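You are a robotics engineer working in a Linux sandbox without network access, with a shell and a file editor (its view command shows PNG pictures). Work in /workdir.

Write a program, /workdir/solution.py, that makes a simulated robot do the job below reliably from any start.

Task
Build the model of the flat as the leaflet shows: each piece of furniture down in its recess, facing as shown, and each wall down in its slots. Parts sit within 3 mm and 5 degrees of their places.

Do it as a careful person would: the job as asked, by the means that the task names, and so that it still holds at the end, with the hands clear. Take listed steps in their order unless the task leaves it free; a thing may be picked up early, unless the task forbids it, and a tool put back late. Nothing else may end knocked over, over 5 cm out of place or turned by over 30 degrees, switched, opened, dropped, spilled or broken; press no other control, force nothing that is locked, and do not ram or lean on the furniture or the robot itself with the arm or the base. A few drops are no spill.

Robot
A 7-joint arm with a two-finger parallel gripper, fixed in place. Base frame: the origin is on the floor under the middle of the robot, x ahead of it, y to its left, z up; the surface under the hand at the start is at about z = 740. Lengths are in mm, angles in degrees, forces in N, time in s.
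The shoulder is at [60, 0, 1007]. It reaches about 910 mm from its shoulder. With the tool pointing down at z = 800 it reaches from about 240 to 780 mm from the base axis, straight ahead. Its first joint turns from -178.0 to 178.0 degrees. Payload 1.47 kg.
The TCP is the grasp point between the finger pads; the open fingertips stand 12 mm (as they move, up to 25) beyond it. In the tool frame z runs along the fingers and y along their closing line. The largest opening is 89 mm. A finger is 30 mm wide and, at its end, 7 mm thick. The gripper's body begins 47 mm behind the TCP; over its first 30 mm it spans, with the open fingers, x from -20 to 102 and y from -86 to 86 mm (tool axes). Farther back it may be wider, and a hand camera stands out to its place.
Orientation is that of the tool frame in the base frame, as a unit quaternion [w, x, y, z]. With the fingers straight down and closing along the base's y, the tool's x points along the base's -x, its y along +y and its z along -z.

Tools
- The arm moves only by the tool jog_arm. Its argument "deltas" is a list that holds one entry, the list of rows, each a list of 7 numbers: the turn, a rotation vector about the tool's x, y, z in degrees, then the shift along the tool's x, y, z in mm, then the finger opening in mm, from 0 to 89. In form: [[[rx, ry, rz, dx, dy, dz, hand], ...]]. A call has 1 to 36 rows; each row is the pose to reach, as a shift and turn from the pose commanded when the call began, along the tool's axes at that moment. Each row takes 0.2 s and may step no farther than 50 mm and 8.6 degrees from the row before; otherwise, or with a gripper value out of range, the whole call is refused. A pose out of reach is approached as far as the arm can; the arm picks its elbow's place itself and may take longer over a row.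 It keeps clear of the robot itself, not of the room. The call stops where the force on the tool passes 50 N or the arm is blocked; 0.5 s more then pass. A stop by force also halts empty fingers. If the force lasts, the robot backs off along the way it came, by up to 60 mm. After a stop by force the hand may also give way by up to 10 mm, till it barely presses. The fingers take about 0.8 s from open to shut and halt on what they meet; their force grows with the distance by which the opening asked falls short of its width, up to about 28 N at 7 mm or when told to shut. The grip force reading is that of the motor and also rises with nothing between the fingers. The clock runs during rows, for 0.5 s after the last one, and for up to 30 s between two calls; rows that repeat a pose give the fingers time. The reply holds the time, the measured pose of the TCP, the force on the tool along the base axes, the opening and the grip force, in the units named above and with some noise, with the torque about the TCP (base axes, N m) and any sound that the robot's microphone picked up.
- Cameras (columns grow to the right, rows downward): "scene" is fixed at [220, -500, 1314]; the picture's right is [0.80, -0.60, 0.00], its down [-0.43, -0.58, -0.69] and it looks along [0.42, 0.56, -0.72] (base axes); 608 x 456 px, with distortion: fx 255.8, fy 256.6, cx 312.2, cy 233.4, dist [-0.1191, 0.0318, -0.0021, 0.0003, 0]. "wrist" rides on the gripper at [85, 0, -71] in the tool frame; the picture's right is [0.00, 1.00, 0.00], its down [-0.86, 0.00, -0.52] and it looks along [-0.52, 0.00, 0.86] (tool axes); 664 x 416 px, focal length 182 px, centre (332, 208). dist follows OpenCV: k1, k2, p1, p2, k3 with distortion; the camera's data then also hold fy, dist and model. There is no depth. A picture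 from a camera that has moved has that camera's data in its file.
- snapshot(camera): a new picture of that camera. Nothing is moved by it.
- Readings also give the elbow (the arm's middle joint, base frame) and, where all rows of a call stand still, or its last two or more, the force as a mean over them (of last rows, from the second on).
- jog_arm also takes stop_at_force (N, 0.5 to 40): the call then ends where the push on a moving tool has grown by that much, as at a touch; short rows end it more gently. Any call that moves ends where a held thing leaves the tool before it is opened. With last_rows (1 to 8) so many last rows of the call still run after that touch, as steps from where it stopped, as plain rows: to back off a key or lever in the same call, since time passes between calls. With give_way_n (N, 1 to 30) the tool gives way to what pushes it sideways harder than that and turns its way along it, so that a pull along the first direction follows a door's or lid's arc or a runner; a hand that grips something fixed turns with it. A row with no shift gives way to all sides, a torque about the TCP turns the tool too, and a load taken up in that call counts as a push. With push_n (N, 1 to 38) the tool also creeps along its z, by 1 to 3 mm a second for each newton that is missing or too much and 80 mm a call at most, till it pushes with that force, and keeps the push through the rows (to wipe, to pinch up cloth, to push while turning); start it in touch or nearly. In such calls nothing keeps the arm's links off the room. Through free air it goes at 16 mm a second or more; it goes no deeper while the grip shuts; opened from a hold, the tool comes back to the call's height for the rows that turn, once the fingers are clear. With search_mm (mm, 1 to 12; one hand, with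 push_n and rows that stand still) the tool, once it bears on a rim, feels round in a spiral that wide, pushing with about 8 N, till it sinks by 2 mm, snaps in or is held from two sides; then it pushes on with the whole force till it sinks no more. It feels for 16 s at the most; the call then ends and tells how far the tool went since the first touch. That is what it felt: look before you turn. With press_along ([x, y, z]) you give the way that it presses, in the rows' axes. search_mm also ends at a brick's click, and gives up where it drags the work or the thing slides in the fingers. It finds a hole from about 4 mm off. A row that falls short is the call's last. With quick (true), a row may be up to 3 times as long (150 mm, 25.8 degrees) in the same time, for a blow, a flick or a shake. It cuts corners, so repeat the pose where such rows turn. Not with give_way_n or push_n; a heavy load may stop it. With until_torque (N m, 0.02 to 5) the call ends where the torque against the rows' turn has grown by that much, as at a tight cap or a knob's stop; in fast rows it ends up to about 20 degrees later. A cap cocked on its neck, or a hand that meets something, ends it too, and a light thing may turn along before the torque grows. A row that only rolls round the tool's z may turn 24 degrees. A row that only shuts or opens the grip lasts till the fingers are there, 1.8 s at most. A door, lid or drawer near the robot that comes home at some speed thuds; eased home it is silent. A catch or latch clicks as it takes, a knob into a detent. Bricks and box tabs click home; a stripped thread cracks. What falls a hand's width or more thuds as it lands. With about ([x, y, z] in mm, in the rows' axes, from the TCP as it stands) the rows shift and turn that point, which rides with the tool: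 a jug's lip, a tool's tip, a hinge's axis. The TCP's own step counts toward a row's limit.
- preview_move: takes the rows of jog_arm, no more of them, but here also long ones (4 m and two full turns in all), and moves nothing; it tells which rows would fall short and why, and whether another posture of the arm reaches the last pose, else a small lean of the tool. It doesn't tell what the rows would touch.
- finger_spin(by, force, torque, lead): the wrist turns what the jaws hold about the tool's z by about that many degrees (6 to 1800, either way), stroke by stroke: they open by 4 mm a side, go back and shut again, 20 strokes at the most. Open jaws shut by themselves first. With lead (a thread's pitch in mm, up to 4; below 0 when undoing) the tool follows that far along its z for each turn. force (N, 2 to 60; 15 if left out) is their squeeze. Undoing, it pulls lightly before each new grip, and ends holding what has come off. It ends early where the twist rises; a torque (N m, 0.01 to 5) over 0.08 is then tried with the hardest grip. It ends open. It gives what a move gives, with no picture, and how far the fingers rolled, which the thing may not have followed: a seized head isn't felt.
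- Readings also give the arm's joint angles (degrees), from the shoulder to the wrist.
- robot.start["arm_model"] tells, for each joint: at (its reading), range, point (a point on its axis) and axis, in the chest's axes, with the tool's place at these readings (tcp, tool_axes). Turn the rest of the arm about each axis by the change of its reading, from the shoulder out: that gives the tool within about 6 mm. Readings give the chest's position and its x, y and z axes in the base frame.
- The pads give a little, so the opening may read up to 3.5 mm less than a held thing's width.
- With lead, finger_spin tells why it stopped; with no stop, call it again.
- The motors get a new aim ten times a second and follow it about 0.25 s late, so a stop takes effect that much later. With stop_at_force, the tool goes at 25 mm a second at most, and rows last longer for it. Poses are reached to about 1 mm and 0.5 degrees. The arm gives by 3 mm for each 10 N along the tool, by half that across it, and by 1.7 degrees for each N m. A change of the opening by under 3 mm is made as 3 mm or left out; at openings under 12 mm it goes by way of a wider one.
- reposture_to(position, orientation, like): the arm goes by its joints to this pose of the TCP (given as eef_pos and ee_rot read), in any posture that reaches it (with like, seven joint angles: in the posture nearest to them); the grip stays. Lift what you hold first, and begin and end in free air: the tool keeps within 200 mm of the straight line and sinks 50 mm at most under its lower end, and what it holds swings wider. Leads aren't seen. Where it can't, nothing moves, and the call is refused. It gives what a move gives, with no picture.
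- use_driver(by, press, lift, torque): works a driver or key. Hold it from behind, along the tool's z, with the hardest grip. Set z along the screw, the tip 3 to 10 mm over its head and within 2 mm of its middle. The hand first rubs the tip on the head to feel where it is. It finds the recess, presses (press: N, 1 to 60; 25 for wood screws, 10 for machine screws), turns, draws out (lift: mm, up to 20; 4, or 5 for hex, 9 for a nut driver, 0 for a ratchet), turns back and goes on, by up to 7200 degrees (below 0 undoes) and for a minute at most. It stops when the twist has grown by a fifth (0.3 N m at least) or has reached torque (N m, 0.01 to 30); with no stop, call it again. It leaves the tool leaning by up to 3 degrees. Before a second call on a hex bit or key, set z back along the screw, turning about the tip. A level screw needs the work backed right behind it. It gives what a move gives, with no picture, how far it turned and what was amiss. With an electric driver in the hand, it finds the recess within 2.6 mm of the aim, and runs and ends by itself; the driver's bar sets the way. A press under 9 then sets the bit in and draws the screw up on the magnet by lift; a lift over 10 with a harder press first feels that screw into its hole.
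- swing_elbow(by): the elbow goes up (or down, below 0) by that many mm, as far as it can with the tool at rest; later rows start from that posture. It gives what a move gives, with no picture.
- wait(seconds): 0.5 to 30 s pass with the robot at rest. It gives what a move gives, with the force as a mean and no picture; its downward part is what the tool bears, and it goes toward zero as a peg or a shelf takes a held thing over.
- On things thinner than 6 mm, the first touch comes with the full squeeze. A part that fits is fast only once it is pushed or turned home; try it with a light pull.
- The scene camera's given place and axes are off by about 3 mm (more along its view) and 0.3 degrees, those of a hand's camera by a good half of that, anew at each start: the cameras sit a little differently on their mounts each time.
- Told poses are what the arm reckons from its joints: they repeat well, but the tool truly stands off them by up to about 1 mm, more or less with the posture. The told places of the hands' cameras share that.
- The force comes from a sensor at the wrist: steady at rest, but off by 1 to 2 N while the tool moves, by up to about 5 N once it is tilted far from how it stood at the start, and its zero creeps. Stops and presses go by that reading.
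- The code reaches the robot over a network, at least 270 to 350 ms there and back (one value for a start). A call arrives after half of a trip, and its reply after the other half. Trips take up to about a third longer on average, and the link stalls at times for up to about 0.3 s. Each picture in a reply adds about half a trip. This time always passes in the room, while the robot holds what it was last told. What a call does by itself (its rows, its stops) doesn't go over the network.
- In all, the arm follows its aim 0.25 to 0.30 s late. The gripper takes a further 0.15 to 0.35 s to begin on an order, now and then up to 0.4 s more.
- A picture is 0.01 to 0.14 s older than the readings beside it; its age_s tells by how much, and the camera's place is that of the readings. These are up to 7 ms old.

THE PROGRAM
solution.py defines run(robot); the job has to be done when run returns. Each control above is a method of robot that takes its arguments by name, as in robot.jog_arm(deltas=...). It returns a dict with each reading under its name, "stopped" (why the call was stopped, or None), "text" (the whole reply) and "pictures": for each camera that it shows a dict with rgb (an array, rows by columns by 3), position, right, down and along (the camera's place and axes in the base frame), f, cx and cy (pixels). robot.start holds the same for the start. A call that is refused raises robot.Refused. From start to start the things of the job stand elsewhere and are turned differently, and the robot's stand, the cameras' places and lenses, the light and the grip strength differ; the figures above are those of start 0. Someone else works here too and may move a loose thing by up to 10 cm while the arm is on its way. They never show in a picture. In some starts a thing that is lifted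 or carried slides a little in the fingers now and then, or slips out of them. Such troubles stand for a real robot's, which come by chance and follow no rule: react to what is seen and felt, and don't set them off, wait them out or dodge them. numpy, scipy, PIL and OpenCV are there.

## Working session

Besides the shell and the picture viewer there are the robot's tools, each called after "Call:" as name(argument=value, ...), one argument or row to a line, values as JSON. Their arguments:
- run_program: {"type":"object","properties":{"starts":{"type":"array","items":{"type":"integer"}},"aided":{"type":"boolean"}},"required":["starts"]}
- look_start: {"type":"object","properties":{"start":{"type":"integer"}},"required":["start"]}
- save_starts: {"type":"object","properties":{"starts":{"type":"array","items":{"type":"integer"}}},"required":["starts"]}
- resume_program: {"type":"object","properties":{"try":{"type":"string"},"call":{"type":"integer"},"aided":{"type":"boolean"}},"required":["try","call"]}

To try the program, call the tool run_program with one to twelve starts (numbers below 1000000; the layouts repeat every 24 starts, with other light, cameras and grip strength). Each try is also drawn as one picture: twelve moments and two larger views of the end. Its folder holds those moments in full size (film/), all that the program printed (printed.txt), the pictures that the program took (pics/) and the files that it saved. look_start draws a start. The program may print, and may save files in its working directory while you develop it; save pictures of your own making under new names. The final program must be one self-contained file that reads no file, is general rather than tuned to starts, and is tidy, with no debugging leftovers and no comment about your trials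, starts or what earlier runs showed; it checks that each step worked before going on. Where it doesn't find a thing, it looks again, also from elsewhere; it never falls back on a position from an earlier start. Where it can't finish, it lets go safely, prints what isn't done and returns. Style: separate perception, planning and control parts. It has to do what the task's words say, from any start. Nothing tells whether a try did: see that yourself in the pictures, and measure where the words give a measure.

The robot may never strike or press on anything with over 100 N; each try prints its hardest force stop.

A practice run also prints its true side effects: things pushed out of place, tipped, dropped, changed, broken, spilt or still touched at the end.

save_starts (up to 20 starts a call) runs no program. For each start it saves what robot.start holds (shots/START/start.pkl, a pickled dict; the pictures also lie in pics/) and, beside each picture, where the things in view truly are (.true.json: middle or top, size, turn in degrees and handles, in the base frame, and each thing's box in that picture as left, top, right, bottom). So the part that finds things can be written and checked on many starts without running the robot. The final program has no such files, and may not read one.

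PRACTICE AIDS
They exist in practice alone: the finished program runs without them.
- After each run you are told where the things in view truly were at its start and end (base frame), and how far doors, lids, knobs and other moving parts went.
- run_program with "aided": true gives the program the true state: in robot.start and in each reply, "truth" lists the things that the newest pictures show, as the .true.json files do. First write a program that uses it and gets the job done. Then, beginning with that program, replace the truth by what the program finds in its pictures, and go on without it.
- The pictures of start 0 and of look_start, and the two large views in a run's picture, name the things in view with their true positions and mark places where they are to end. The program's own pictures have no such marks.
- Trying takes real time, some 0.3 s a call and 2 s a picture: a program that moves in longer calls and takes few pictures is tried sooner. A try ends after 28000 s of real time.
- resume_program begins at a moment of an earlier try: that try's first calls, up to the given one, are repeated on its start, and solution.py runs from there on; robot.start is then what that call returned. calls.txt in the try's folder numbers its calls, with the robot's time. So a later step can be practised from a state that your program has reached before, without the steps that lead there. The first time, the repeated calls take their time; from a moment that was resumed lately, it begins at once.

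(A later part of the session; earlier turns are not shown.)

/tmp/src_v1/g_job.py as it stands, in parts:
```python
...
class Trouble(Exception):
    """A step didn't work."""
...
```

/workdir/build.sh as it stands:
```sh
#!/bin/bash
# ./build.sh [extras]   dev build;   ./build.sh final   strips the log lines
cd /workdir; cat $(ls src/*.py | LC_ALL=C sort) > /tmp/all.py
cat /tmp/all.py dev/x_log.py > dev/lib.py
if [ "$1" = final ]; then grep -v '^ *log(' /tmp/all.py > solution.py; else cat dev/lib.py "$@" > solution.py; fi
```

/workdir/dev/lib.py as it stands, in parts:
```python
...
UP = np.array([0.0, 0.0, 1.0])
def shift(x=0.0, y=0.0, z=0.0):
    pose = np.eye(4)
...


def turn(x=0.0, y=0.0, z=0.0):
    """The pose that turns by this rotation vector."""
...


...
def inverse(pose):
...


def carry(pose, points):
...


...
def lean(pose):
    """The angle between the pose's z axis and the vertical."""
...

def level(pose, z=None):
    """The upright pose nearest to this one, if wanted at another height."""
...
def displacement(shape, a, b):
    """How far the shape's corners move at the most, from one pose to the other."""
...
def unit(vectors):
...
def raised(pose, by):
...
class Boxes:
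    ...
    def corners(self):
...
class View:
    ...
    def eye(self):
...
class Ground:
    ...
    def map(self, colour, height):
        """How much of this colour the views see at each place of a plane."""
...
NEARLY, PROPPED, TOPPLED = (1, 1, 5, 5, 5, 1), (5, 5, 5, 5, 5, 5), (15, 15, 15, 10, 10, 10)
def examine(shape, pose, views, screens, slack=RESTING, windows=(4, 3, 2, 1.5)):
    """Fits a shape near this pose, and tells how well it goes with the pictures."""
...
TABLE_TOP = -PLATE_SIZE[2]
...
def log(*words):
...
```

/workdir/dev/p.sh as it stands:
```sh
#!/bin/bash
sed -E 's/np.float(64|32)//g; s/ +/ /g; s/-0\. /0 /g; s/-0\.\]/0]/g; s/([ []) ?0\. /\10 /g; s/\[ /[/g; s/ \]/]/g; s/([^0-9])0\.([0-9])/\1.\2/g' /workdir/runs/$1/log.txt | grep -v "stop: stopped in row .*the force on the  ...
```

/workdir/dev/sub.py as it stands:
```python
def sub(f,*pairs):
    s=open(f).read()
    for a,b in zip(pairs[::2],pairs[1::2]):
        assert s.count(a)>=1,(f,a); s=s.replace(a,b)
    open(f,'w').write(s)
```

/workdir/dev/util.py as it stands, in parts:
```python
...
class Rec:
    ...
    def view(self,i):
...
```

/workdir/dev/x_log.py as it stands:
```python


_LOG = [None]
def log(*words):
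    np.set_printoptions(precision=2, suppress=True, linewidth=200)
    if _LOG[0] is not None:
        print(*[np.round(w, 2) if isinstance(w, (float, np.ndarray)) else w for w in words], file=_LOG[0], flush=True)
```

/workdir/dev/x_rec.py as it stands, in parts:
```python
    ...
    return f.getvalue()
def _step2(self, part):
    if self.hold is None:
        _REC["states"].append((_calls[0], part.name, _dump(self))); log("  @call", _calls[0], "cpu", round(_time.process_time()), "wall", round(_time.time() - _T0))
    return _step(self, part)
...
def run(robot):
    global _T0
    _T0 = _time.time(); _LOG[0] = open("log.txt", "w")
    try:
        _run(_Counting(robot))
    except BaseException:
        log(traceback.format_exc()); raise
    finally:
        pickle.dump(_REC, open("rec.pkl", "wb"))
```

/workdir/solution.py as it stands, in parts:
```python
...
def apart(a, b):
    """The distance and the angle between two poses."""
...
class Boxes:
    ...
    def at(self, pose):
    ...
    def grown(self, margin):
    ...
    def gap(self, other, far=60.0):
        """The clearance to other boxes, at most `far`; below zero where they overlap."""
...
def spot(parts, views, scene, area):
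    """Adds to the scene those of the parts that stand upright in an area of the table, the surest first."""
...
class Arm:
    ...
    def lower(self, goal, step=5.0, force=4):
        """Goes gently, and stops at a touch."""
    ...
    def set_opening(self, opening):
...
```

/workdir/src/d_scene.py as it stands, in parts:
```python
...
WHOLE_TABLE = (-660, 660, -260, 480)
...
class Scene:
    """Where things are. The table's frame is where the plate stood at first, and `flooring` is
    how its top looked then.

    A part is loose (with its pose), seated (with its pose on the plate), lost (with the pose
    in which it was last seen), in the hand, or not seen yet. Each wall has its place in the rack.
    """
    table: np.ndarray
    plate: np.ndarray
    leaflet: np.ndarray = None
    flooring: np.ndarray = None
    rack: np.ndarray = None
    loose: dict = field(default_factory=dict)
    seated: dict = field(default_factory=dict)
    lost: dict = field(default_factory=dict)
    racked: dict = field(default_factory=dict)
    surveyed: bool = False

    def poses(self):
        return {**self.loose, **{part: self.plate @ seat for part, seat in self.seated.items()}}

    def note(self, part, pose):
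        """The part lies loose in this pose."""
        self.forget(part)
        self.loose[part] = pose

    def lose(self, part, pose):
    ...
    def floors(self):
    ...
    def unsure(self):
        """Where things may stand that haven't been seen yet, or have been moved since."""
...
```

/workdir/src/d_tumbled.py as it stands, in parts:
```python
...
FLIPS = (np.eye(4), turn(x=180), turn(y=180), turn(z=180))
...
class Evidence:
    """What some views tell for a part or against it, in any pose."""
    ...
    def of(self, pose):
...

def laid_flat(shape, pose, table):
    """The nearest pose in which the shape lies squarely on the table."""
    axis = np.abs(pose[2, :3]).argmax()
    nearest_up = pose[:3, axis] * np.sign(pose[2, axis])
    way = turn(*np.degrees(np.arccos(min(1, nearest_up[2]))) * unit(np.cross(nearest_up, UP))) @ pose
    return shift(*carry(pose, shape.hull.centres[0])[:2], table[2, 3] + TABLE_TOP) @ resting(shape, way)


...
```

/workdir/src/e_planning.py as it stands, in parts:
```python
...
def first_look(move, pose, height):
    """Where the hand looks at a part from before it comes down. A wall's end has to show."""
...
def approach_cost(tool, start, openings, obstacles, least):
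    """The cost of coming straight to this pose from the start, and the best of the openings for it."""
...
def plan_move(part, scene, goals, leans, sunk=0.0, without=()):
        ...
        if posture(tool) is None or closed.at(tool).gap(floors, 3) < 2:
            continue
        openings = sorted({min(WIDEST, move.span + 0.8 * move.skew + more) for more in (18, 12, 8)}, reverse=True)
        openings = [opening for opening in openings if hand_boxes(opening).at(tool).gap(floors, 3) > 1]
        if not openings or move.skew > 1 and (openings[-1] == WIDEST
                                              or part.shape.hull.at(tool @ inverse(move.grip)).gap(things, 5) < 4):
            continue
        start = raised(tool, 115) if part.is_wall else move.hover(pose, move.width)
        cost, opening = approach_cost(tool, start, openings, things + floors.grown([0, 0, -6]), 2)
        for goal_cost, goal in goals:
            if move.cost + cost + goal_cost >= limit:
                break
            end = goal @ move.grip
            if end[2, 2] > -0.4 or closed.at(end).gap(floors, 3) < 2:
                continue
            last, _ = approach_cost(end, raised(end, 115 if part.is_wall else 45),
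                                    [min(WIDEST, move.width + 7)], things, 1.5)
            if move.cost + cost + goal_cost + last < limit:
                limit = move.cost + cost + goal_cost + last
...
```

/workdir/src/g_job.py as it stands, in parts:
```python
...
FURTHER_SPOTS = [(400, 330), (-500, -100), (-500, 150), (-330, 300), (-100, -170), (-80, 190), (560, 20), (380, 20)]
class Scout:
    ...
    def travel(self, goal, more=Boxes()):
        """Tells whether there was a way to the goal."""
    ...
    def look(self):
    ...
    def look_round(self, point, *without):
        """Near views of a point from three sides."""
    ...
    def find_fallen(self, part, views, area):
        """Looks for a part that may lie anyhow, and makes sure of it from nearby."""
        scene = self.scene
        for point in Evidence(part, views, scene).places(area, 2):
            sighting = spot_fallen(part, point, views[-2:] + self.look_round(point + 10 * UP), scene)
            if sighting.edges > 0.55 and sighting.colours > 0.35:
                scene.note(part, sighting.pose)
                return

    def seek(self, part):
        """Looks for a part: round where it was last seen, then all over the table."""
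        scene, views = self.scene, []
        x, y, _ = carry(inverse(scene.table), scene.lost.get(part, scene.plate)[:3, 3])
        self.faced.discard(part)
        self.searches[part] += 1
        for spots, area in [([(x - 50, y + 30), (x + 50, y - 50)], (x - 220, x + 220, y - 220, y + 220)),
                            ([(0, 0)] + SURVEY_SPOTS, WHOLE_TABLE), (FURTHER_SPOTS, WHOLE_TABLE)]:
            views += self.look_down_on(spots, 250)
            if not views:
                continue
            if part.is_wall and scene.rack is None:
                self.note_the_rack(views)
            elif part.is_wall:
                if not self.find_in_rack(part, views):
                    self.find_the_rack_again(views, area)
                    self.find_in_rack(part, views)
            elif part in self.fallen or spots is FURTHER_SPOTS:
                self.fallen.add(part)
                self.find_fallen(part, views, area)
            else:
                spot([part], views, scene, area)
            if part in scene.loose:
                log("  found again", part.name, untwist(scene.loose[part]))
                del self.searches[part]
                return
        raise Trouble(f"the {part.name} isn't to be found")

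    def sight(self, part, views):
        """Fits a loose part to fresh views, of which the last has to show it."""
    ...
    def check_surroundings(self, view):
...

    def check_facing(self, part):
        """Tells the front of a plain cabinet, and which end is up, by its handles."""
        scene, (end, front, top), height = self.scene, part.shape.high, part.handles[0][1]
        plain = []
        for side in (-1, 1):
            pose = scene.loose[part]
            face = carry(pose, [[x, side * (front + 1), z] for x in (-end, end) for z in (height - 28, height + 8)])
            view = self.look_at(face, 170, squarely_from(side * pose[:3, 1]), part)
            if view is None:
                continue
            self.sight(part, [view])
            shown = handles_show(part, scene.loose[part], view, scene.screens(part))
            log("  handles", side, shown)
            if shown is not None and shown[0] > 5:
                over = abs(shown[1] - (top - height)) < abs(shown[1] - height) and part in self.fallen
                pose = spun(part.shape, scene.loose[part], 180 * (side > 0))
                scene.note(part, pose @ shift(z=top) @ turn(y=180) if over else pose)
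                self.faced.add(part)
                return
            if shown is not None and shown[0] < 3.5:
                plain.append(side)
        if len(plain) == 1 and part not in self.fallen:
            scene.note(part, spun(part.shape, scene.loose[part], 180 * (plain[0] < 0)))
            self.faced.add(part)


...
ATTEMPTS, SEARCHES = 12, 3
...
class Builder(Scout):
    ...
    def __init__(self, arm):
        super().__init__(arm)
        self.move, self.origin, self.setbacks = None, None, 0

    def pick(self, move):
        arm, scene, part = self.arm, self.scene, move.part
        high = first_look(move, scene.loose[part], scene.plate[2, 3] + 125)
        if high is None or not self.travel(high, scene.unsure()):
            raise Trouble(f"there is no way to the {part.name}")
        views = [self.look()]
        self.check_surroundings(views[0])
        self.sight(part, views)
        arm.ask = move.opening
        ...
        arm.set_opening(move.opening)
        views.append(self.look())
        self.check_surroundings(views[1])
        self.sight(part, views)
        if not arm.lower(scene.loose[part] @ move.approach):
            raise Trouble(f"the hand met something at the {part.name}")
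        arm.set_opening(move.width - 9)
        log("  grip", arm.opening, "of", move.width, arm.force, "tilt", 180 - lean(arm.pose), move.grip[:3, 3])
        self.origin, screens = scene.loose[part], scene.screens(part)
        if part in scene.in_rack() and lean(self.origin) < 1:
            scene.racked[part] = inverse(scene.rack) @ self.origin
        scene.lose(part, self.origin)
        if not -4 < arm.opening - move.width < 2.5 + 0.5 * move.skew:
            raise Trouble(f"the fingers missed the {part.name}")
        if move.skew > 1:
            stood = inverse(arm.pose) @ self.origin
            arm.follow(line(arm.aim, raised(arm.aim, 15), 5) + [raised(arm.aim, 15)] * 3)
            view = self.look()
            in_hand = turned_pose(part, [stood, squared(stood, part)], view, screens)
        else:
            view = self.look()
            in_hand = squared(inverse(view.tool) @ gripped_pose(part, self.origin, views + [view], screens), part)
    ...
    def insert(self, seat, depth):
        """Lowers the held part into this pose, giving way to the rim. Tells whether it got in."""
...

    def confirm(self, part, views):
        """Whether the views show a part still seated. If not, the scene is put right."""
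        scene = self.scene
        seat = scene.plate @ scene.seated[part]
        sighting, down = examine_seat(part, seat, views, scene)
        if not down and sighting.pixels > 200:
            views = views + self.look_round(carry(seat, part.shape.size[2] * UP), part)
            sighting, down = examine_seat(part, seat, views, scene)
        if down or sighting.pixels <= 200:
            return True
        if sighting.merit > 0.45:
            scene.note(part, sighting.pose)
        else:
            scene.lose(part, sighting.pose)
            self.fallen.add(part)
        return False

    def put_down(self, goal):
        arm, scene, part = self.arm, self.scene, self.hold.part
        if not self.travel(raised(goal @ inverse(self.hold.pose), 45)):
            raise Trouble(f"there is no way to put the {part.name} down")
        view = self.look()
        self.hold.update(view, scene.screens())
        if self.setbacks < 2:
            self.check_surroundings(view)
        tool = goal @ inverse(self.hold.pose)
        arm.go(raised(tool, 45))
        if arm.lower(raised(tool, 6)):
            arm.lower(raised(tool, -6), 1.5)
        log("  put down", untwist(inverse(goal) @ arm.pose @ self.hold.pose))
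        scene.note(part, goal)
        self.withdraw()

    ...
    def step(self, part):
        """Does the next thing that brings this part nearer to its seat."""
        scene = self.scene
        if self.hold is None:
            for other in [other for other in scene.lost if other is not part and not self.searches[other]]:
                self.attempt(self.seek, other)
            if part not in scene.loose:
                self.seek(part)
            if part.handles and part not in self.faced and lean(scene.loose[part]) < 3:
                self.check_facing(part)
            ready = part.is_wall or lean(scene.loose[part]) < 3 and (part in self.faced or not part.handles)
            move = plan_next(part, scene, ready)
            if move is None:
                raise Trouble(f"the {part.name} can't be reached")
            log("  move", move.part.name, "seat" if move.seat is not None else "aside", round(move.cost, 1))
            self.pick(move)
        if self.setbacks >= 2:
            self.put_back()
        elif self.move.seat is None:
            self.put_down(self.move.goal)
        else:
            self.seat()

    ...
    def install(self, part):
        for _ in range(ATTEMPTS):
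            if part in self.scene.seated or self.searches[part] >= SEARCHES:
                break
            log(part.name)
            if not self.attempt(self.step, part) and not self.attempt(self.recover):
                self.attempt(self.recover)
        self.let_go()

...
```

```bash
cd /workdir && python3 - <<'P'
s=open('src/d_tumbled.py').read()
a=s.index('def laid_flat')
s=s[:a]+'''def squarely(shape, pose):
    """The nearest pose in which one of the shape's faces is level."""
    axis, middle = np.abs(pose[2, :3]).argmax(), carry(pose, shape.hull.centres[0])
    nearest_up = pose[:3, axis] * np.sign(pose[2, axis])
    correction = turn(*np.degrees(np.arccos(min(1, nearest_up[2]))) * unit(np.cross(nearest_up, UP)))
    return shift(*middle) @ correction @ shift(*-middle) @ pose


def spot_fallen(part, point, views, scene):
    """The best sighting of a part that lies anyhow near the point."""
    shape, evidence, screens = part.shape, Evidence(part, views, scene), scene.screens(part)
    middle = shift(*shape.hull.centres[0])

    def best_of(poses):
        found = [examine(shape, pose, views, screens, TOPPLED, (7, 5, 3, 2, 1.5)) for pose in poses]
        return max(found, key=lambda sighting: sighting.score + evidence.of(sighting.pose))

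    poses = evidence.poses(point)
    best = best_of(poses + [squarely(shape, pose) for pose in poses])
    for changes in (FLIPS, [np.eye(4), *map(twist, 4 * np.r_[np.eye(6), -np.eye(6)])]):
        best = best_of([best.pose @ middle @ change @ inverse(middle) for change in changes])
        log("   fallen", best.edges, best.colours, evidence.of(best.pose), round(lean(best.pose)))
    pose = squarely(shape, best.pose)
    underside = carry(inverse(scene.table) @ pose, shape.hull.corners())[:, 2].min()
    flat = examine(shape, raised(pose, TABLE_TOP - underside), views, screens)
    return flat if flat.edges > best.edges - 0.08 and displacement(shape, flat.pose, best.pose) < 8 else best
'''
open('src/d_tumbled.py','w').write(s)
P
./build.sh dev/x_rec.py; timeout 500 python3 dev/t40.py 0 1 2 3 4 5 6 7 8 9 | grep -v places | sed -E 's/(\.[0-9][0-9])[0-9]+/\1/g' | tr '\n' ' ' | sed 's/ \+/ /g'
```

```text
tv unit fallen 0.56 0.84 0.28 8 fallen 0.86 0.91 0.34 0 => 8 s 0.87 0.92 up [-0. -0.01 1. ] [266.9 364.82 791.14] coffee table fallen 0.78 0.84 0.88 179 fallen 0.79 0.84 0.88 179 => 6 s 0.78 0.84 up [ 0. -0. -1.] [510.38 217.22 751.42] sofa fallen 0.66 0.41 0.54 27 fallen 0.66 0.41 0.54 27 => 4 s 0.66 0.42 up [-0.45 -0.04 0.89] [402.97 215.07 775.59] desk fallen 0.80 0.91 0.78 91 fallen 0.80 0.91 0.78 91 => 7 s 0.79 0.91 up [ 1. 0. -0.] [511.93 297.01 758.74] wardrobe fallen 0.78 0.78 1.20 91 fallen 0.79 0.78 1.20 91 => 7 s 0.78 0.78 up [-0. 1. -0.] [476. 176.52 751.5 ] larder fallen 0.92 0.98 1.05 89 fallen 0.92 0.98 1.05 89 => 3 s 0.93 0.98 up [-0.1 0.99 0.01] [476.41 446.61 800.68] bed fallen 0.88 0.89 0.74 45 fallen 0.88 0.89 0.74 45 => 4 s 0.88 0.89 up [-0.71 0.01 0.71] [ 543.99 -145.68 770.85] kitchen island fallen 0.91 0.94 0.45 4 fallen 0.91 0.94 0.45 4 => 8 s 0.91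 0.94 up [-0.08 0. 1. ] [321.54 537.76 784.75] bathtub fallen 0.80 0.62 0.61 0 fallen 0.80 0.62 0.61 0 => 4 s 0.79 0.63 up [ 0. -0. 1.] [540.12 152.32 754.08] washstand fallen 0.76 0.81 0.28 5 fallen 0.85 0.80 0.33 1 => 3 s 0.85 0.81 up [-0.02 0. 1. ] [373.3 330.6 787.33] 
```

```bash
cd /workdir && python3 - <<'P'
import sys; sys.path.insert(0,'dev')
from sub import sub
sub('src/d_scene.py','''    racked: dict = field(default_factory=dict)
''','''    racked: dict = field(default_factory=dict)
    mishaps: list = field(default_factory=list)
''','''Each wall has its place in the rack.
''','''Each wall has its place in the rack.
    `mishaps` are the poses of the hand in which it couldn't take hold.
''')
sub('src/e_planning.py','''        cost, opening = approach_cost(tool, start, openings, things + floors.grown([0, 0, -6]), 2)
''','''        cost, opening = approach_cost(tool, start, openings, things + floors.grown([0, 0, -6]), 2)
        cost += sum(5 * max(0, 1 - sum(apart(tool, mishap)) / 60) for mishap in scene.mishaps)
''')
sub('src/g_job.py','''            sighting = spot_fallen(part, point, views[-2:] + self.look_round(point + 10 * UP), scene)
            if sighting.edges > 0.55 and sighting.colours > 0.35:
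                scene.note(part, sighting.pose)
                return
''','''            near = views[-2:] + self.look_round(point + 10 * UP)
            sighting = spot_fallen(part, point, near, scene)
            if sighting.edges > 0.55 and sighting.colours > 0.35:
                scene.note(part, sighting.pose)
                for other, pose in scene.poses().items():
                    if other in scene.seated and other.shape.hull.at(pose).gap(part.shape.hull.at(sighting.pose)) < 20:
                        self.confirm(other, near)
                return
''')
s=open('src/g_job.py').read()
a=s.index('    def confirm('); b=s.index('    def put_down')
conf=s[a:b]; s=s[:a]+s[b:]
s=s.replace('    def check_facing(',conf+'    def check_facing(')
a=s.index('    def pick(self, move):'); b=s.index('        self.origin, screens = scene.loose[part]')
s=s[:a]+'''    def reach_for(self, move):
        """Brings the open fingers round the part. Gives the views from the way there."""
        arm, scene, part = self.arm, self.scene, move.part
        high = first_look(move, scene.loose[part], scene.plate[2, 3] + 125)
        if high is None or not self.travel(high, scene.unsure()):
            self.blame(move, f"there is no way to the {part.name}")
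        views = [self.look()]
        self.check_surroundings(views[0])
        self.sight(part, views)
        arm.ask = move.opening
        hover = move.hover(scene.loose[part], move.opening)
        if not (self.travel(hover) if part.is_wall else arm.lower(hover)):
            self.blame(move, f"the hand met something over the {part.name}")
        arm.set_opening(move.opening)
        views.append(self.look())
        self.check_surroundings(views[1])
        self.sight(part, views)
        if not arm.lower(scene.loose[part] @ move.approach):
            self.blame(move, f"the hand met something at the {part.name}")
        return views

    def blame(self, move, message):
        """Gives up a way of taking hold. The part is looked for anew, and another way preferred."""
        scene, part = self.scene, move.part
        scene.lose(part, {**scene.lost, **scene.loose}[part])
        scene.mishaps.append(scene.lost[part] @ move.approach)
        raise Trouble(message)

    def pick(self, move):
        arm, scene, part = self.arm, self.scene, move.part
        views = self.reach_for(move)
        arm.set_opening(move.width - 9)
        log("  grip", arm.opening, "of", move.width, arm.force, "tilt", 180 - lean(arm.pose), move.grip[:3, 3])
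'''+s[b:]
s=s.replace('''            raise Trouble(f"the fingers missed the {part.name}")''','''            self.blame(move, f"the fingers missed the {part.name}")''')
s=s.replace('''            if move is None:
                raise Trouble(f"the {part.name} can't be reached")''','''            if move is None:
                self.give_ups[part] += 1
                scene.lose(part, scene.loose[part])
                raise Trouble(f"the {part.name} can't be reached")''')
s=s.replace('''        self.move, self.origin, self.setbacks = None, None, 0
''','''        self.move, self.origin, self.setbacks, self.give_ups = None, None, 0, Counter()
''')
s=s.replace('self.searches[part] >= SEARCHES:','self.searches[part] + self.give_ups[part] >= SEARCHES:')
s=s.replace('''            elif part in self.fallen or spots is FURTHER_SPOTS:
                self.fallen.add(part)
                self.find_fallen(part, views, area)
            else:
                spot([part], views, scene, area)
''','''            else:
                if part not in self.fallen:
                    spot([part], views, scene, area)
                if part not in scene.loose and (part in self.fallen or area is WHOLE_TABLE):
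                    self.fallen.add(part)
                    self.find_fallen(part, views, area)
''')
open('src/g_job.py','w').write(s)
sub('dev/x_rec.py','''def _step2(self, part):
''','''class _Enough(BaseException): pass
def _step2(self, part):
    if _time.time() - _T0 > globals().get("_LIMIT", 3300): raise _Enough()
''','''    except BaseException:
''','''    except _Enough:
        log("TROUBLE out of time")
    except BaseException:
''')
P
sed -n '/def seek/,/def sight/p' src/g_job.py; ./build.sh dev/x_rec.py dev/x_drop.py; python3 -c "import solution"; python3 -m pyflakes solution.py 2>&1 | head -5
```

```text
    def seek(self, part):
        """Looks for a part: round where it was last seen, then all over the table."""
        scene, views = self.scene, []
        x, y, _ = carry(inverse(scene.table), scene.lost.get(part, scene.plate)[:3, 3])
        self.faced.discard(part)
        self.searches[part] += 1
        for spots, area in [([(x - 50, y + 30), (x + 50, y - 50)], (x - 220, x + 220, y - 220, y + 220)),
                            ([(0, 0)] + SURVEY_SPOTS, WHOLE_TABLE), (FURTHER_SPOTS, WHOLE_TABLE)]:
            views += self.look_down_on(spots, 250)
            if not views:
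                continue
            if part.is_wall and scene.rack is None:
                self.note_the_rack(views)
            elif part.is_wall:
                if not self.find_in_rack(part, views):
                    self.find_the_rack_again(views, area)
                    self.find_in_rack(part, views)
            else:
                if part not in self.fallen:
                    spot([part], views, scene, area)
                if part not in scene.loose and (part in self.fallen or area is WHOLE_TABLE):
                    self.fallen.add(part)
                    self.find_fallen(part, views, area)
            if part in scene.loose:
                log("  found again", part.name, untwist(scene.loose[part]))
                del self.searches[part]
                return
        raise Trouble(f"the {part.name} isn't to be found")

    def sight(self, part, views):
python3.13: No module named pyflakes
```

```bash
cd /workdir && python3 - <<'P'
import sys; sys.path.insert(0,'dev')
from sub import sub
sub('src/g_job.py','''            near = views[-2:] + self.look_round(point + 10 * UP)
''','''            scene.lose(part, shift(*point) @ shift(*-part.shape.hull.centres[0]))
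            near = sorted(views, key=lambda view: np.linalg.norm(view.eye - point))[:2] + self.look_round(point + 10 * UP)
''')
P
echo '
_WALLS = True; _LIMIT = 3600' > /tmp/o.py; ./build.sh dev/x_rec.py /tmp/o.py dev/x_drop.py; python3 -c "import solution"
```

```text
(no output)
```

Call:
run_program(
  starts=[6,8],
  aided=true,
)

```text
start 6: the program ran to its end; ended at 4030 s after 2003 calls; force stops 0; side effects: model sofa is still touched; model tv is still touched; picture: runs/026_start6/film.png
truly, at the start (base frame, mm): model sofa middle [447.0, 157.0, 757.0], turned 35.0 degrees; model coffee table middle [611.0, 441.0, 751.0], turned -67.0 degrees; model tv unit middle [502.0, 105.0, 765.0], turned 144.0 degrees; model bed middle [583.0, 361.0, 760.0], turned 134.0 degrees; model bathtub middle [583.0, 11.0, 754.0], turned 45.0 degrees; model washstand middle [574.0, 120.0, 760.0], turned -130.0 degrees; model desk middle [689.0, 220.0, 765.0], turned -171.0 degrees; model kitchen island middle [690.0, -9.0, 761.0], turned -60.0 degrees; model kitchen counter middle [578.0, 217.0, 761.0], turned -40.0 degrees; model larder middle [675.0, 346.0, 783.0], turned -91.0 degrees; model wardrobe middle [661.0, 84.0, 781.0], turned -137.0 degrees; model long inner wall middle [150.0, 618.0, 798.0], turned 44.0 degrees; model short inner wall middle [178.0, 589.0, 798.0], turned 44.0 degrees; model entrance wall middle [95.0, 676.0, 798.0], turned 44.0 degrees; model side wall middle [122.0, 647.0, 798.0], turned 44.0 degrees; model back wall middle [40.0, 734.0, 798.0], turned 44.0 degrees
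truly, at the end (base frame, mm): model sofa middle [325.0, 382.0, 815.0], turned -135.0 degrees; model coffee table middle [271.0, 433.0, 773.0], turned 131.0 degrees; model tv unit middle [293.0, 382.0, 792.0], turned 65.0 degrees; model bed middle [506.0, 404.0, 781.0], turned -45.0 degrees; model bathtub middle [400.0, 286.0, 775.0], turned 45.0 degrees; model washstand middle [552.0, 141.0, 760.0], turned 15.0 degrees; model desk middle [484.0, 466.0, 786.0], turned -45.0 degrees; model kitchen island middle [320.0, 539.0, 782.0], turned 135.0 degrees; model kitchen counter middle [380.0, 570.0, 782.0], turned -45.0 degrees; model larder middle [452.0, 402.0, 802.0], turned -65.0 degrees; model wardrobe middle [422.0, 322.0, 798.0], turned 147.0 degrees; model long inner wall middle [150.0, 618.0, 798.0], turned 44.0 degrees; model short inner wall middle [178.0, 589.0, 798.0], turned 44.0 degrees; model entrance wall middle [95.0, 676.0, 798.0], turned 44.0 degrees; model side wall middle [122.0, 647.0, 798.0], turned 44.0 degrees; model back wall middle [40.0, 734.0, 798.0], turned 44.0 degrees

start 8: the program ran to its end; ended at 2919 s after 1520 calls; force stops 0; side effects: none; picture: runs/026_start8/film.png
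truly, at the start (base frame, mm): model sofa middle [353.0, -230.0, 757.0], turned -83.0 degrees; model coffee table middle [657.0, 53.0, 751.0], turned 39.0 degrees; model tv unit middle [700.0, -228.0, 765.0], turned -89.0 degrees; model bed middle [572.0, -472.0, 760.0], turned 109.0 degrees; model bathtub middle [440.0, -472.0, 754.0], turned 179.0 degrees; model washstand middle [282.0, -212.0, 760.0], turned -42.0 degrees; model desk middle [409.0, -358.0, 765.0], turned -51.0 degrees; model kitchen island middle [472.0, -209.0, 761.0], turned 29.0 degrees; model kitchen counter middle [602.0, -192.0, 761.0], turned -146.0 degrees; model larder middle [535.0, -302.0, 783.0], turned 42.0 degrees; model wardrobe middle [572.0, -378.0, 781.0], turned 58.0 degrees; model long inner wall middle [520.0, 351.0, 798.0], turned -9.0 degrees; model short inner wall middle [514.0, 312.0, 798.0], turned -9.0 degrees; model entrance wall middle [533.0, 430.0, 798.0], turned -9.0 degrees; model side wall middle [526.0, 391.0, 798.0], turned -9.0 degrees; model back wall middle [545.0, 509.0, 798.0], turned -9.0 degrees
truly, at the end (base frame, mm): model sofa middle [399.0, 41.0, 778.0], turned 180.0 degrees; model coffee table middle [399.0, 115.0, 773.0], turned -27.0 degrees; model tv unit middle [393.0, 187.0, 786.0], turned 0.0 degrees; model bed middle [543.0, -72.0, 781.0], turned -89.0 degrees; model bathtub middle [386.0, -80.0, 775.0], turned 0.0 degrees; model washstand middle [363.0, -10.0, 781.0], turned 90.0 degrees; model desk middle [572.0, -12.0, 786.0], turned -90.0 degrees; model kitchen island middle [508.0, 155.0, 782.0], turned 90.0 degrees; model kitchen counter middle [571.0, 135.0, 782.0], turned -90.0 degrees; model larder middle [535.0, 29.0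, 793.0], turned 153.0 degrees; model wardrobe middle [448.0, -69.0, 802.0], turned 90.0 degrees; model long inner wall middle [526.0, 351.0, 798.0], turned -9.0 degrees; model short inner wall middle [428.0, -44.0, 805.0], turned -90.0 degrees; model entrance wall middle [468.0, 203.0, 805.0], turned 0.0 degrees; model side wall middle [468.0, -103.0, 805.0], turned -180.0 degrees; model back wall middle [591.0, 50.0, 805.0], turned -90.0 degrees
Not in place: larder, long inner wall
```

```bash
cd /workdir && ls && wc -l src/*.py && cat build.sh && ls dev
```

```text
build.sh
dev
pics
runs
shots
solution.py
src
start0
   173 src/a_geometry.py
   118 src/b_kit.py
   124 src/b_parts.py
    41 src/b_zhand.py
   216 src/c_vision.py
   220 src/d_finding.py
    89 src/d_scene.py
   237 src/d_spotting.py
   143 src/d_tumbled.py
   427 src/e_planning.py
   100 src/f_control.py
   571 src/g_job.py
  2459 total
#!/bin/bash
# ./build.sh [extras]   dev build;   ./build.sh final   strips the log lines
cd /workdir; cat $(ls src/*.py | LC_ALL=C sort) > /tmp/all.py
cat /tmp/all.py dev/x_log.py > dev/lib.py
if [ "$1" = final ]; then grep -v '^ *log(' /tmp/all.py > solution.py; else cat dev/lib.py "$@" > solution.py; fi
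V0.pkl
ba_plate.py
base.py
cam.py
colours.pkl
crops.py
ev.sh
ev2.sh
lib.py
m1.png
m2.png
m3.png
m4.png
meas.py
mont.py
p.sh
plate0.py
plates.json
poses.pkl
res.npy
resume.sh
stats.py
sub.py
t1.py
t10.py
t11.py
t12.py
t13.py
t14.py
t15.py
t16.py
t17.py
t18.py
t19.py
t2.py
t20.py
t21.py
t22.py
t23.py
t24.py
t25.py
t26.py
t27.py
t28.py
t29.py
t3.py
t30.py
t31.py
t32.py
t33.py
t34.py
t35.py
t36.py
t37.py
t4.py
t40.py
t5.py
t6.py
t7.py
t8.py
t9.py
util.py
views.py
x_cyc.py
x_drop.py
x_exp1.py
x_log.py
x_rec.py
x_survey.py
x_walls.py
```

```bash
cd /workdir && cat dev/ev2.sh dev/x_rec.py dev/x_drop.py dev/resume.sh dev/util.py
```

```text
#!/bin/bash
s=${1##*start}; /workdir/dev/p.sh $1 > /tmp/l$s
grep -n "TROUBLE\|DROP\|found again\| move\|stop:\|Error" /tmp/l$s | grep -v "on purpose" | sed 's/TROUBLE the //; s/the held thing left the tool.*/SLIP/; s/found again/found/' | sed -E 's/([0-9])\.[0-9]+/\1/g' | cut -c1-60 | awk -F: '{k=$0; sub(/^[0-9]+:/,"",k); if(k==p){n++}else{if(n)printf "(x%d) ",n+1; n=0; printf "| %s ",$0}; p=k} END{if(n)printf "(x%d)",n+1; print ""}'


# ---- development recorder
import pickle, sys as _sys, traceback, time as _time
_REC = dict(views=[], fits=[], states=[])
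_fit_pose, _look, _run, _step = fit_pose, Arm.look, run, Builder.step
_names = {id(p.shape): p.name for p in PARTS}
_calls = [0]
class _P(pickle.Pickler):
    def persistent_id(self, o):
        return o.name if isinstance(o, Part) else None
def _dump(b):
    import io
    f = io.BytesIO()
    _P(f).dump(dict(scene=b.scene.__dict__, tone=b.tone, faced=b.faced, fallen=b.fallen, mount=b.arm.mount, offsets=b.arm.offsets, aim=b.arm.aim, ask=b.arm.ask))
    return f.getvalue()
class _Enough(BaseException): pass
def _step2(self, part):
    if _time.time() - _T0 > globals().get("_LIMIT", 3300): raise _Enough()
    if self.hold is None:
        _REC["states"].append((_calls[0], part.name, _dump(self))); log("  @call", _calls[0], "cpu", round(_time.process_time()), "wall", round(_time.time() - _T0))
    return _step(self, part)
def _look2(self, camera="wrist"):
    v = _look(self, camera)
    if camera == "wrist":
        v.index = len(_REC["views"]); _REC["views"].append(dict(told=v.told, opening=self.opening, mount=self.mount, focal=v.focal, centre=v.centre, call=_calls[0]))
        log("  view", v.index) if _VIEWLOG else None
    return v
_VIEWLOG = True
_TRUTH, _B = [None], [None]
_update, _hinit, _binit = Hold.update, Hold.__init__, Builder.__init__
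def _say_truth(h, view):
    T = _TRUTH[0]
    if not T: return
    T = T["things"] if isinstance(T, dict) else T
    t = [t for t in T if t["name"][6:] == h.part.name]
    if not t: return log("  TRUTH none")
    t = t[0]; _REC.setdefault("truth", {})[view.index] = t; P = view.tool @ h.pose; c = carry(P, h.part.shape.hull.centres[0])
    log("  TRUTH-est in tool axes", (np.array(t["centre"]) - c) @ view.tool[:3, :3], "yaw", round(wrap(t["yaw"] - heading(P)), 1), "tilt", t["tilt"], "est", round(lean(P), 1), "h", t["foot_top_z"][1] - t["foot_top_z"][0])
def _update2(self, view, screens):
    _REC.setdefault("holds", []).append((self.part.name, view.index, self.pose.copy(), True, (screens.axes, screens.centres, screens.halves)))
    r = _update(self, view, screens); _say_truth(self, view); return r
def _hinit2(self, part, pose, opening, view, screens):
    _REC.setdefault("holds", []).append((part.name, view.index, pose.copy(), None, (screens.axes, screens.centres, screens.halves)))
    _hinit(self, part, pose, opening, view, screens); _say_truth(self, view)
Hold.update, Hold.__init__ = _update2, _hinit2
_survey = Builder.survey
def _survey2(self):
    blob = globals().get("_RESUME")
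    if blob is None: return _survey(self)
    import io, base64
    class U(pickle.Unpickler):
        def persistent_load(s, n): return [p for p in PARTS if p.name == n][0]
    d = U(io.BytesIO(base64.b64decode(blob))).load()
    self.scene = Scene(d["scene"]["table"], d["scene"]["plate"]); self.scene.__dict__.update(d["scene"])
    self.tone, self.faced, self.fallen = d["tone"], d["faced"], d["fallen"]
    self.arm.mount, self.arm.offsets, self.arm.aim, self.arm.ask = d["mount"], d["offsets"], d["aim"], d["ask"]
    _calls[0] = _RESUME_CALL
Builder.survey = _survey2
def fit_pose(shape, pose, views, slack, screens=Boxes(), *a, **k):
    f = _fit_pose(shape, pose, views, slack, screens, *a, **k)
    names = [fr.name for fr in traceback.extract_stack()][-6:-1]
    if "spot" not in names and "examine_both_ways" not in names:
        _REC["fits"].append(dict(name=_names.get(id(shape), type(shape).__name__), by=names, views=[getattr(v, "index", None) for v in views], pose=pose, out=f.pose, share=f.share, screens=(screens.axes, screens.centres, screens.halves)))
    return f
Arm.look, Builder.step = _look2, _step2
class _Counting:
    def __init__(self, r): self._r = r
    def __getattr__(self, k):
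        a = getattr(self._r, k)
        if k in ("start", "Refused"): return a
        def f(*x, **y):
            _calls[0] += 1
            r = a(*x, **y)
            if k == "snapshot": _TRUTH[0] = r.get("truth")
            return r
        return f
def run(robot):
    global _T0
    _T0 = _time.time(); _LOG[0] = open("log.txt", "w")
    try:
        _run(_Counting(robot))
    except _Enough:
        log("TROUBLE out of time")
    except BaseException:
        log(traceback.format_exc()); raise
    finally:
        pickle.dump(_REC, open("rec.pkl", "wb"))


# ---- development: let go of each part once on its way, to practise finding it again
_seat, _dropped = Builder.seat, set()
_DROP = globals().get("_DROP", lambda part: not part.is_wall)
def _seat2(self):
    arm, scene, part, seat = self.arm, self.scene, self.move.part, self.move.seat
    if part in _dropped or not _DROP(part):
        return _seat(self)
    _dropped.add(part)
    rng = np.random.default_rng(int(abs(arm.aim[0, 3]) * 100))
    side, height = way_in(part, seat, scene)
    goal = scene.plate @ shift(*side, part.depth + height) @ seat @ inverse(self.hold.pose)
    for _ in range(20):
        f = rng.uniform(*globals().get("_SPAN", (0.35, 1.0)))
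        pose = between(arm.aim, goal, f); pose[2, 3] = max(goal[2, 3], arm.aim[2, 3])
        for up in range(0, 150, 10):
            if (self.load() + hand_boxes(arm.opening)).at(raised(pose, up)).gap(scene.obstacles(), 30) > 22: break
        pose = raised(pose, up)
        if posture(pose) is not None and self.travel(pose): break
    else:
        return _seat(self)
    log("  DROP", part.name, round(f, 2), carry(inverse(scene.plate) @ arm.pose @ self.hold.pose, np.zeros(3)))
    ask = arm.ask
    try:
        arm.set_opening(min(WIDEST, arm.opening + 8))
    except Trouble:
        pass
    arm.set_opening(ask)
    raise Trouble("dropped on purpose")
Builder.seat = _seat2
def _build_f(self):
    self.survey()
    for _ in range(2):
        for part in FURNITURE: self.install(part)
        self.attempt(self.inspect, FURNITURE)
        if all(part in self.scene.seated for part in FURNITURE): break
if not globals().get("_WALLS"): Builder.build = _build_f
#!/bin/bash
# dev/resume.sh RUN CALL : dev build that begins from the state recorded at that call
cd /workdir; python3 - "$1" "$2" > /tmp/res.py <<'P'
import sys,pickle,base64
d=pickle.load(open(f'/workdir/runs/{sys.argv[1]}/rec.pkl','rb'))
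s=[s for s in d['states'] if s[0]==int(sys.argv[2])][0]
print(f'_RESUME_CALL = {s[0]}\n_RESUME = "{base64.b64encode(s[2]).decode()}"')
P
./build.sh dev/x_rec.py /tmp/res.py "${@:3}"
import sys; sys.path.insert(0,'/workdir/dev')
from lib import *
import cam, json, glob, pickle, time
from mont import mont
np.set_printoptions(precision=2,suppress=True,linewidth=220)
def wview(p,opening=89,off=0,mount=np.eye(4)):
    v=View(dict(p,position=p['position']-off)); v.put_on_hand(opening,mount); return v
def draw(view,items,screens=Boxes(),scale=2):
    im=cv2.resize(view.rgb[:,:,::-1].copy(),None,fx=scale,fy=scale,interpolation=cv2.INTER_CUBIC)
    for sh,po in items:
        P=carry(po,sh.edge_points); P=P[view.sees(P,screens+sh.blocks.grown(-.05).at(po))]
        for u in (view.project(P)+.5)*scale-.5: cv2.circle(im,(int(round(u[0]*16)),int(round(u[1]*16))),12,(0,0,255),-1,cv2.LINE_AA,4)
    return im
def face(view,pose,o,ex,ey,xr,yr,res,grid=True):
    xs=np.arange(xr[0],xr[1],res); ys=np.arange(yr[1],yr[0],-res)
    X=carry(pose,np.array(o)+xs[None,:,None]*np.array(ex)+ys[:,None,None]*np.array(ey))
    uv=view.project(X).astype('f4'); im=cv2.remap(view.rgb[:,:,::-1].copy(),uv[...,0],uv[...,1],cv2.INTER_CUBIC)
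    if grid:
        for x in range(int(np.ceil(xr[0]/10))*10,int(xr[1])+1,10):
            for y in range(int(np.ceil(yr[0]/10))*10,int(yr[1])+1,10):
                cv2.drawMarker(im,(int(round((x-xr[0])/res)),int(round((yr[1]-y)/res))),(0,0,255) if x or y else (255,0,255),0,5)
    return im
def truth0(s):
    T={}
    for c in ['scene','wrist']:
        for t in json.load(open(f'/workdir/shots/{s%24}/pics/000_{c}.true.json'))['things']: T[t['name'][6:]]=shift(*t['centre'][:2],t['foot_top_z'][0])@turn(z=t['yaw'])
    return T
import re,os
def load_survey(run):
    f=f'/workdir/runs/{run}/survey.pkl'
    if os.path.exists(f): return pickle.load(open(f,'rb'))
    txt=open(f'/workdir/runs/{run}/printed.txt').read().strip().split('\n')
    off=np.array(json.loads(txt[-1]))
    V=[wview(p,89,off) for p in cam.wrists(run)]
    sc=View(cam.load(f'/workdir/runs/{run}/pics/000_scene.png'))
    _,P0=find_plate(sc,766)
    P0=fit_pose(PLATE,P0,V[3:6],[.01,.01,3,8,8,.01],windows=(8,6,4,2)).pose
    vs=[];ss=[]
    for v in V:
        ft=fit_pose(PLATE,P0,[v],[1,1,1,5,5,5],windows=(5,3,2,1.5))
        if ft.count>300 and ft.share>.8: vs.append(v);ss.append(inverse(v.pose)@ft.pose)
    M,P=calibrate_mount(vs,ss,766)
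    res=np.array([untwist(inverse(P)@v.told@M@s) for v,s in zip(vs,ss)])
    M2,P2=calibrate_mount(vs,ss,None)
    print(run,len(vs),untwist(M),untwist(P)[2:5],'rms',res.std(0),'free z',round(P2[2,3],2))
    for v in V: v.pose=v.told@M
    pickle.dump((V,sc,P),open(f,'wb')); return V,sc,P
RUNS=sorted(os.path.basename(d) for d in glob.glob('/workdir/runs/013_*'))
def layout(run): return int(run.split('start')[1])%24
class Rec:
    def __init__(self,run):
        self.run=run; d=pickle.load(open(f'/workdir/runs/{run}/rec.pkl','rb')); self.v=d['views']; self.fits=d['fits']; self.d=d
        self.files=sorted(glob.glob(f'/workdir/runs/{run}/pics/*wrist.png'),key=lambda f:int(os.path.basename(f).split('_')[0]))
        self.map={}
        pos=np.array([json.load(open(f[:-4]+'.json'))['position'] for f in self.files])
        j=0
        for i,v in enumerate(self.v):
            dist=np.linalg.norm(pos[j:]-v['told'][:3,3],axis=1); ok=np.nonzero(dist<1.6)[0]
            k=j+ok[0]
            while k+1<len(pos) and np.linalg.norm(pos[k+1]-pos[k])<0.3 and False: k+=1
            self.map[i]=k; j=k+1
    def view(self,i):
        r=self.v[i]; p=cam.load(self.files[self.map[i]]); p['position']=r['told'][:3,3]
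        v=View(p); v.told=r['told']; v.put_on_hand(r['opening'],r['mount'])
        if not hasattr(self,'tone'): self.tone=state(self.run,self.d['states'][0][0])[1]['tone']
        balance(v,self.tone); return v
BY={p.name:p for p in PARTS}
def crop(view,items,centre,half=60,scale=4,screens=Boxes(),dots=True):
    u=view.project(np.array([centre]))[0]; x0,y0=(u-half).astype(int)
    M=np.float32([[scale,0,(-x0+.5)*scale-.5],[0,scale,(-y0+.5)*scale-.5]])
    im=cv2.warpAffine(view.rgb[:,:,::-1].copy(),M,(2*half*scale,)*2,flags=cv2.INTER_CUBIC)
    for (sh,po),col in zip(items,[(0,0,255),(0,255,0),(255,0,255)]):
        P=carry(po,sh.edge_points); P=P[view.sees(P,screens+sum((s.blocks.grown(-.05).at(p) for s,p in items),Boxes()))]
        for q in (view.project(P)-[x0,y0]+.5)*scale-.5: cv2.circle(im,(int(round(q[0]*16)),int(round(q[1]*16))),16,col,-1,cv2.LINE_AA,4)
    return im
def events(R):
    """per part: list of fits in order"""
    E=[];cur=None
    for f in R.fits:
        by=f['by']
        if f['name'] in BY and ('pick' in by or 'seat' in by):
            if cur is None or cur['name']!=f['name'] or ('sight' in by and cur['grip'] is not None): cur=dict(name=f['name'],sight=[],grip=None,hold=[],plate=[],seated=None); E.append(cur)
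            if 'sight' in by: cur['sight'].append(f)
            elif by[-1]=='pick': cur['grip']=f
            elif by[-1]=='check_hold': cur['hold'].append(f)
            elif by[-1]=='seat': cur['seated']=f
        elif f['name']=='Assembly': cur['plate'].append(f)
    return [e for e in E if e['grip'] is not None]
def state(run,call):
    import io
    class U(pickle.Unpickler):
        def persistent_load(s,n): return BY[n]
    d=pickle.load(open(f'/workdir/runs/{run}/rec.pkl','rb'))
    s=[s for s in d['states'] if s[0]==call][0]; d=U(io.BytesIO(s[2])).load()
    sc=Scene(d['scene']['table'],d['scene']['plate']); sc.__dict__.update(d['scene']); return sc,d
```

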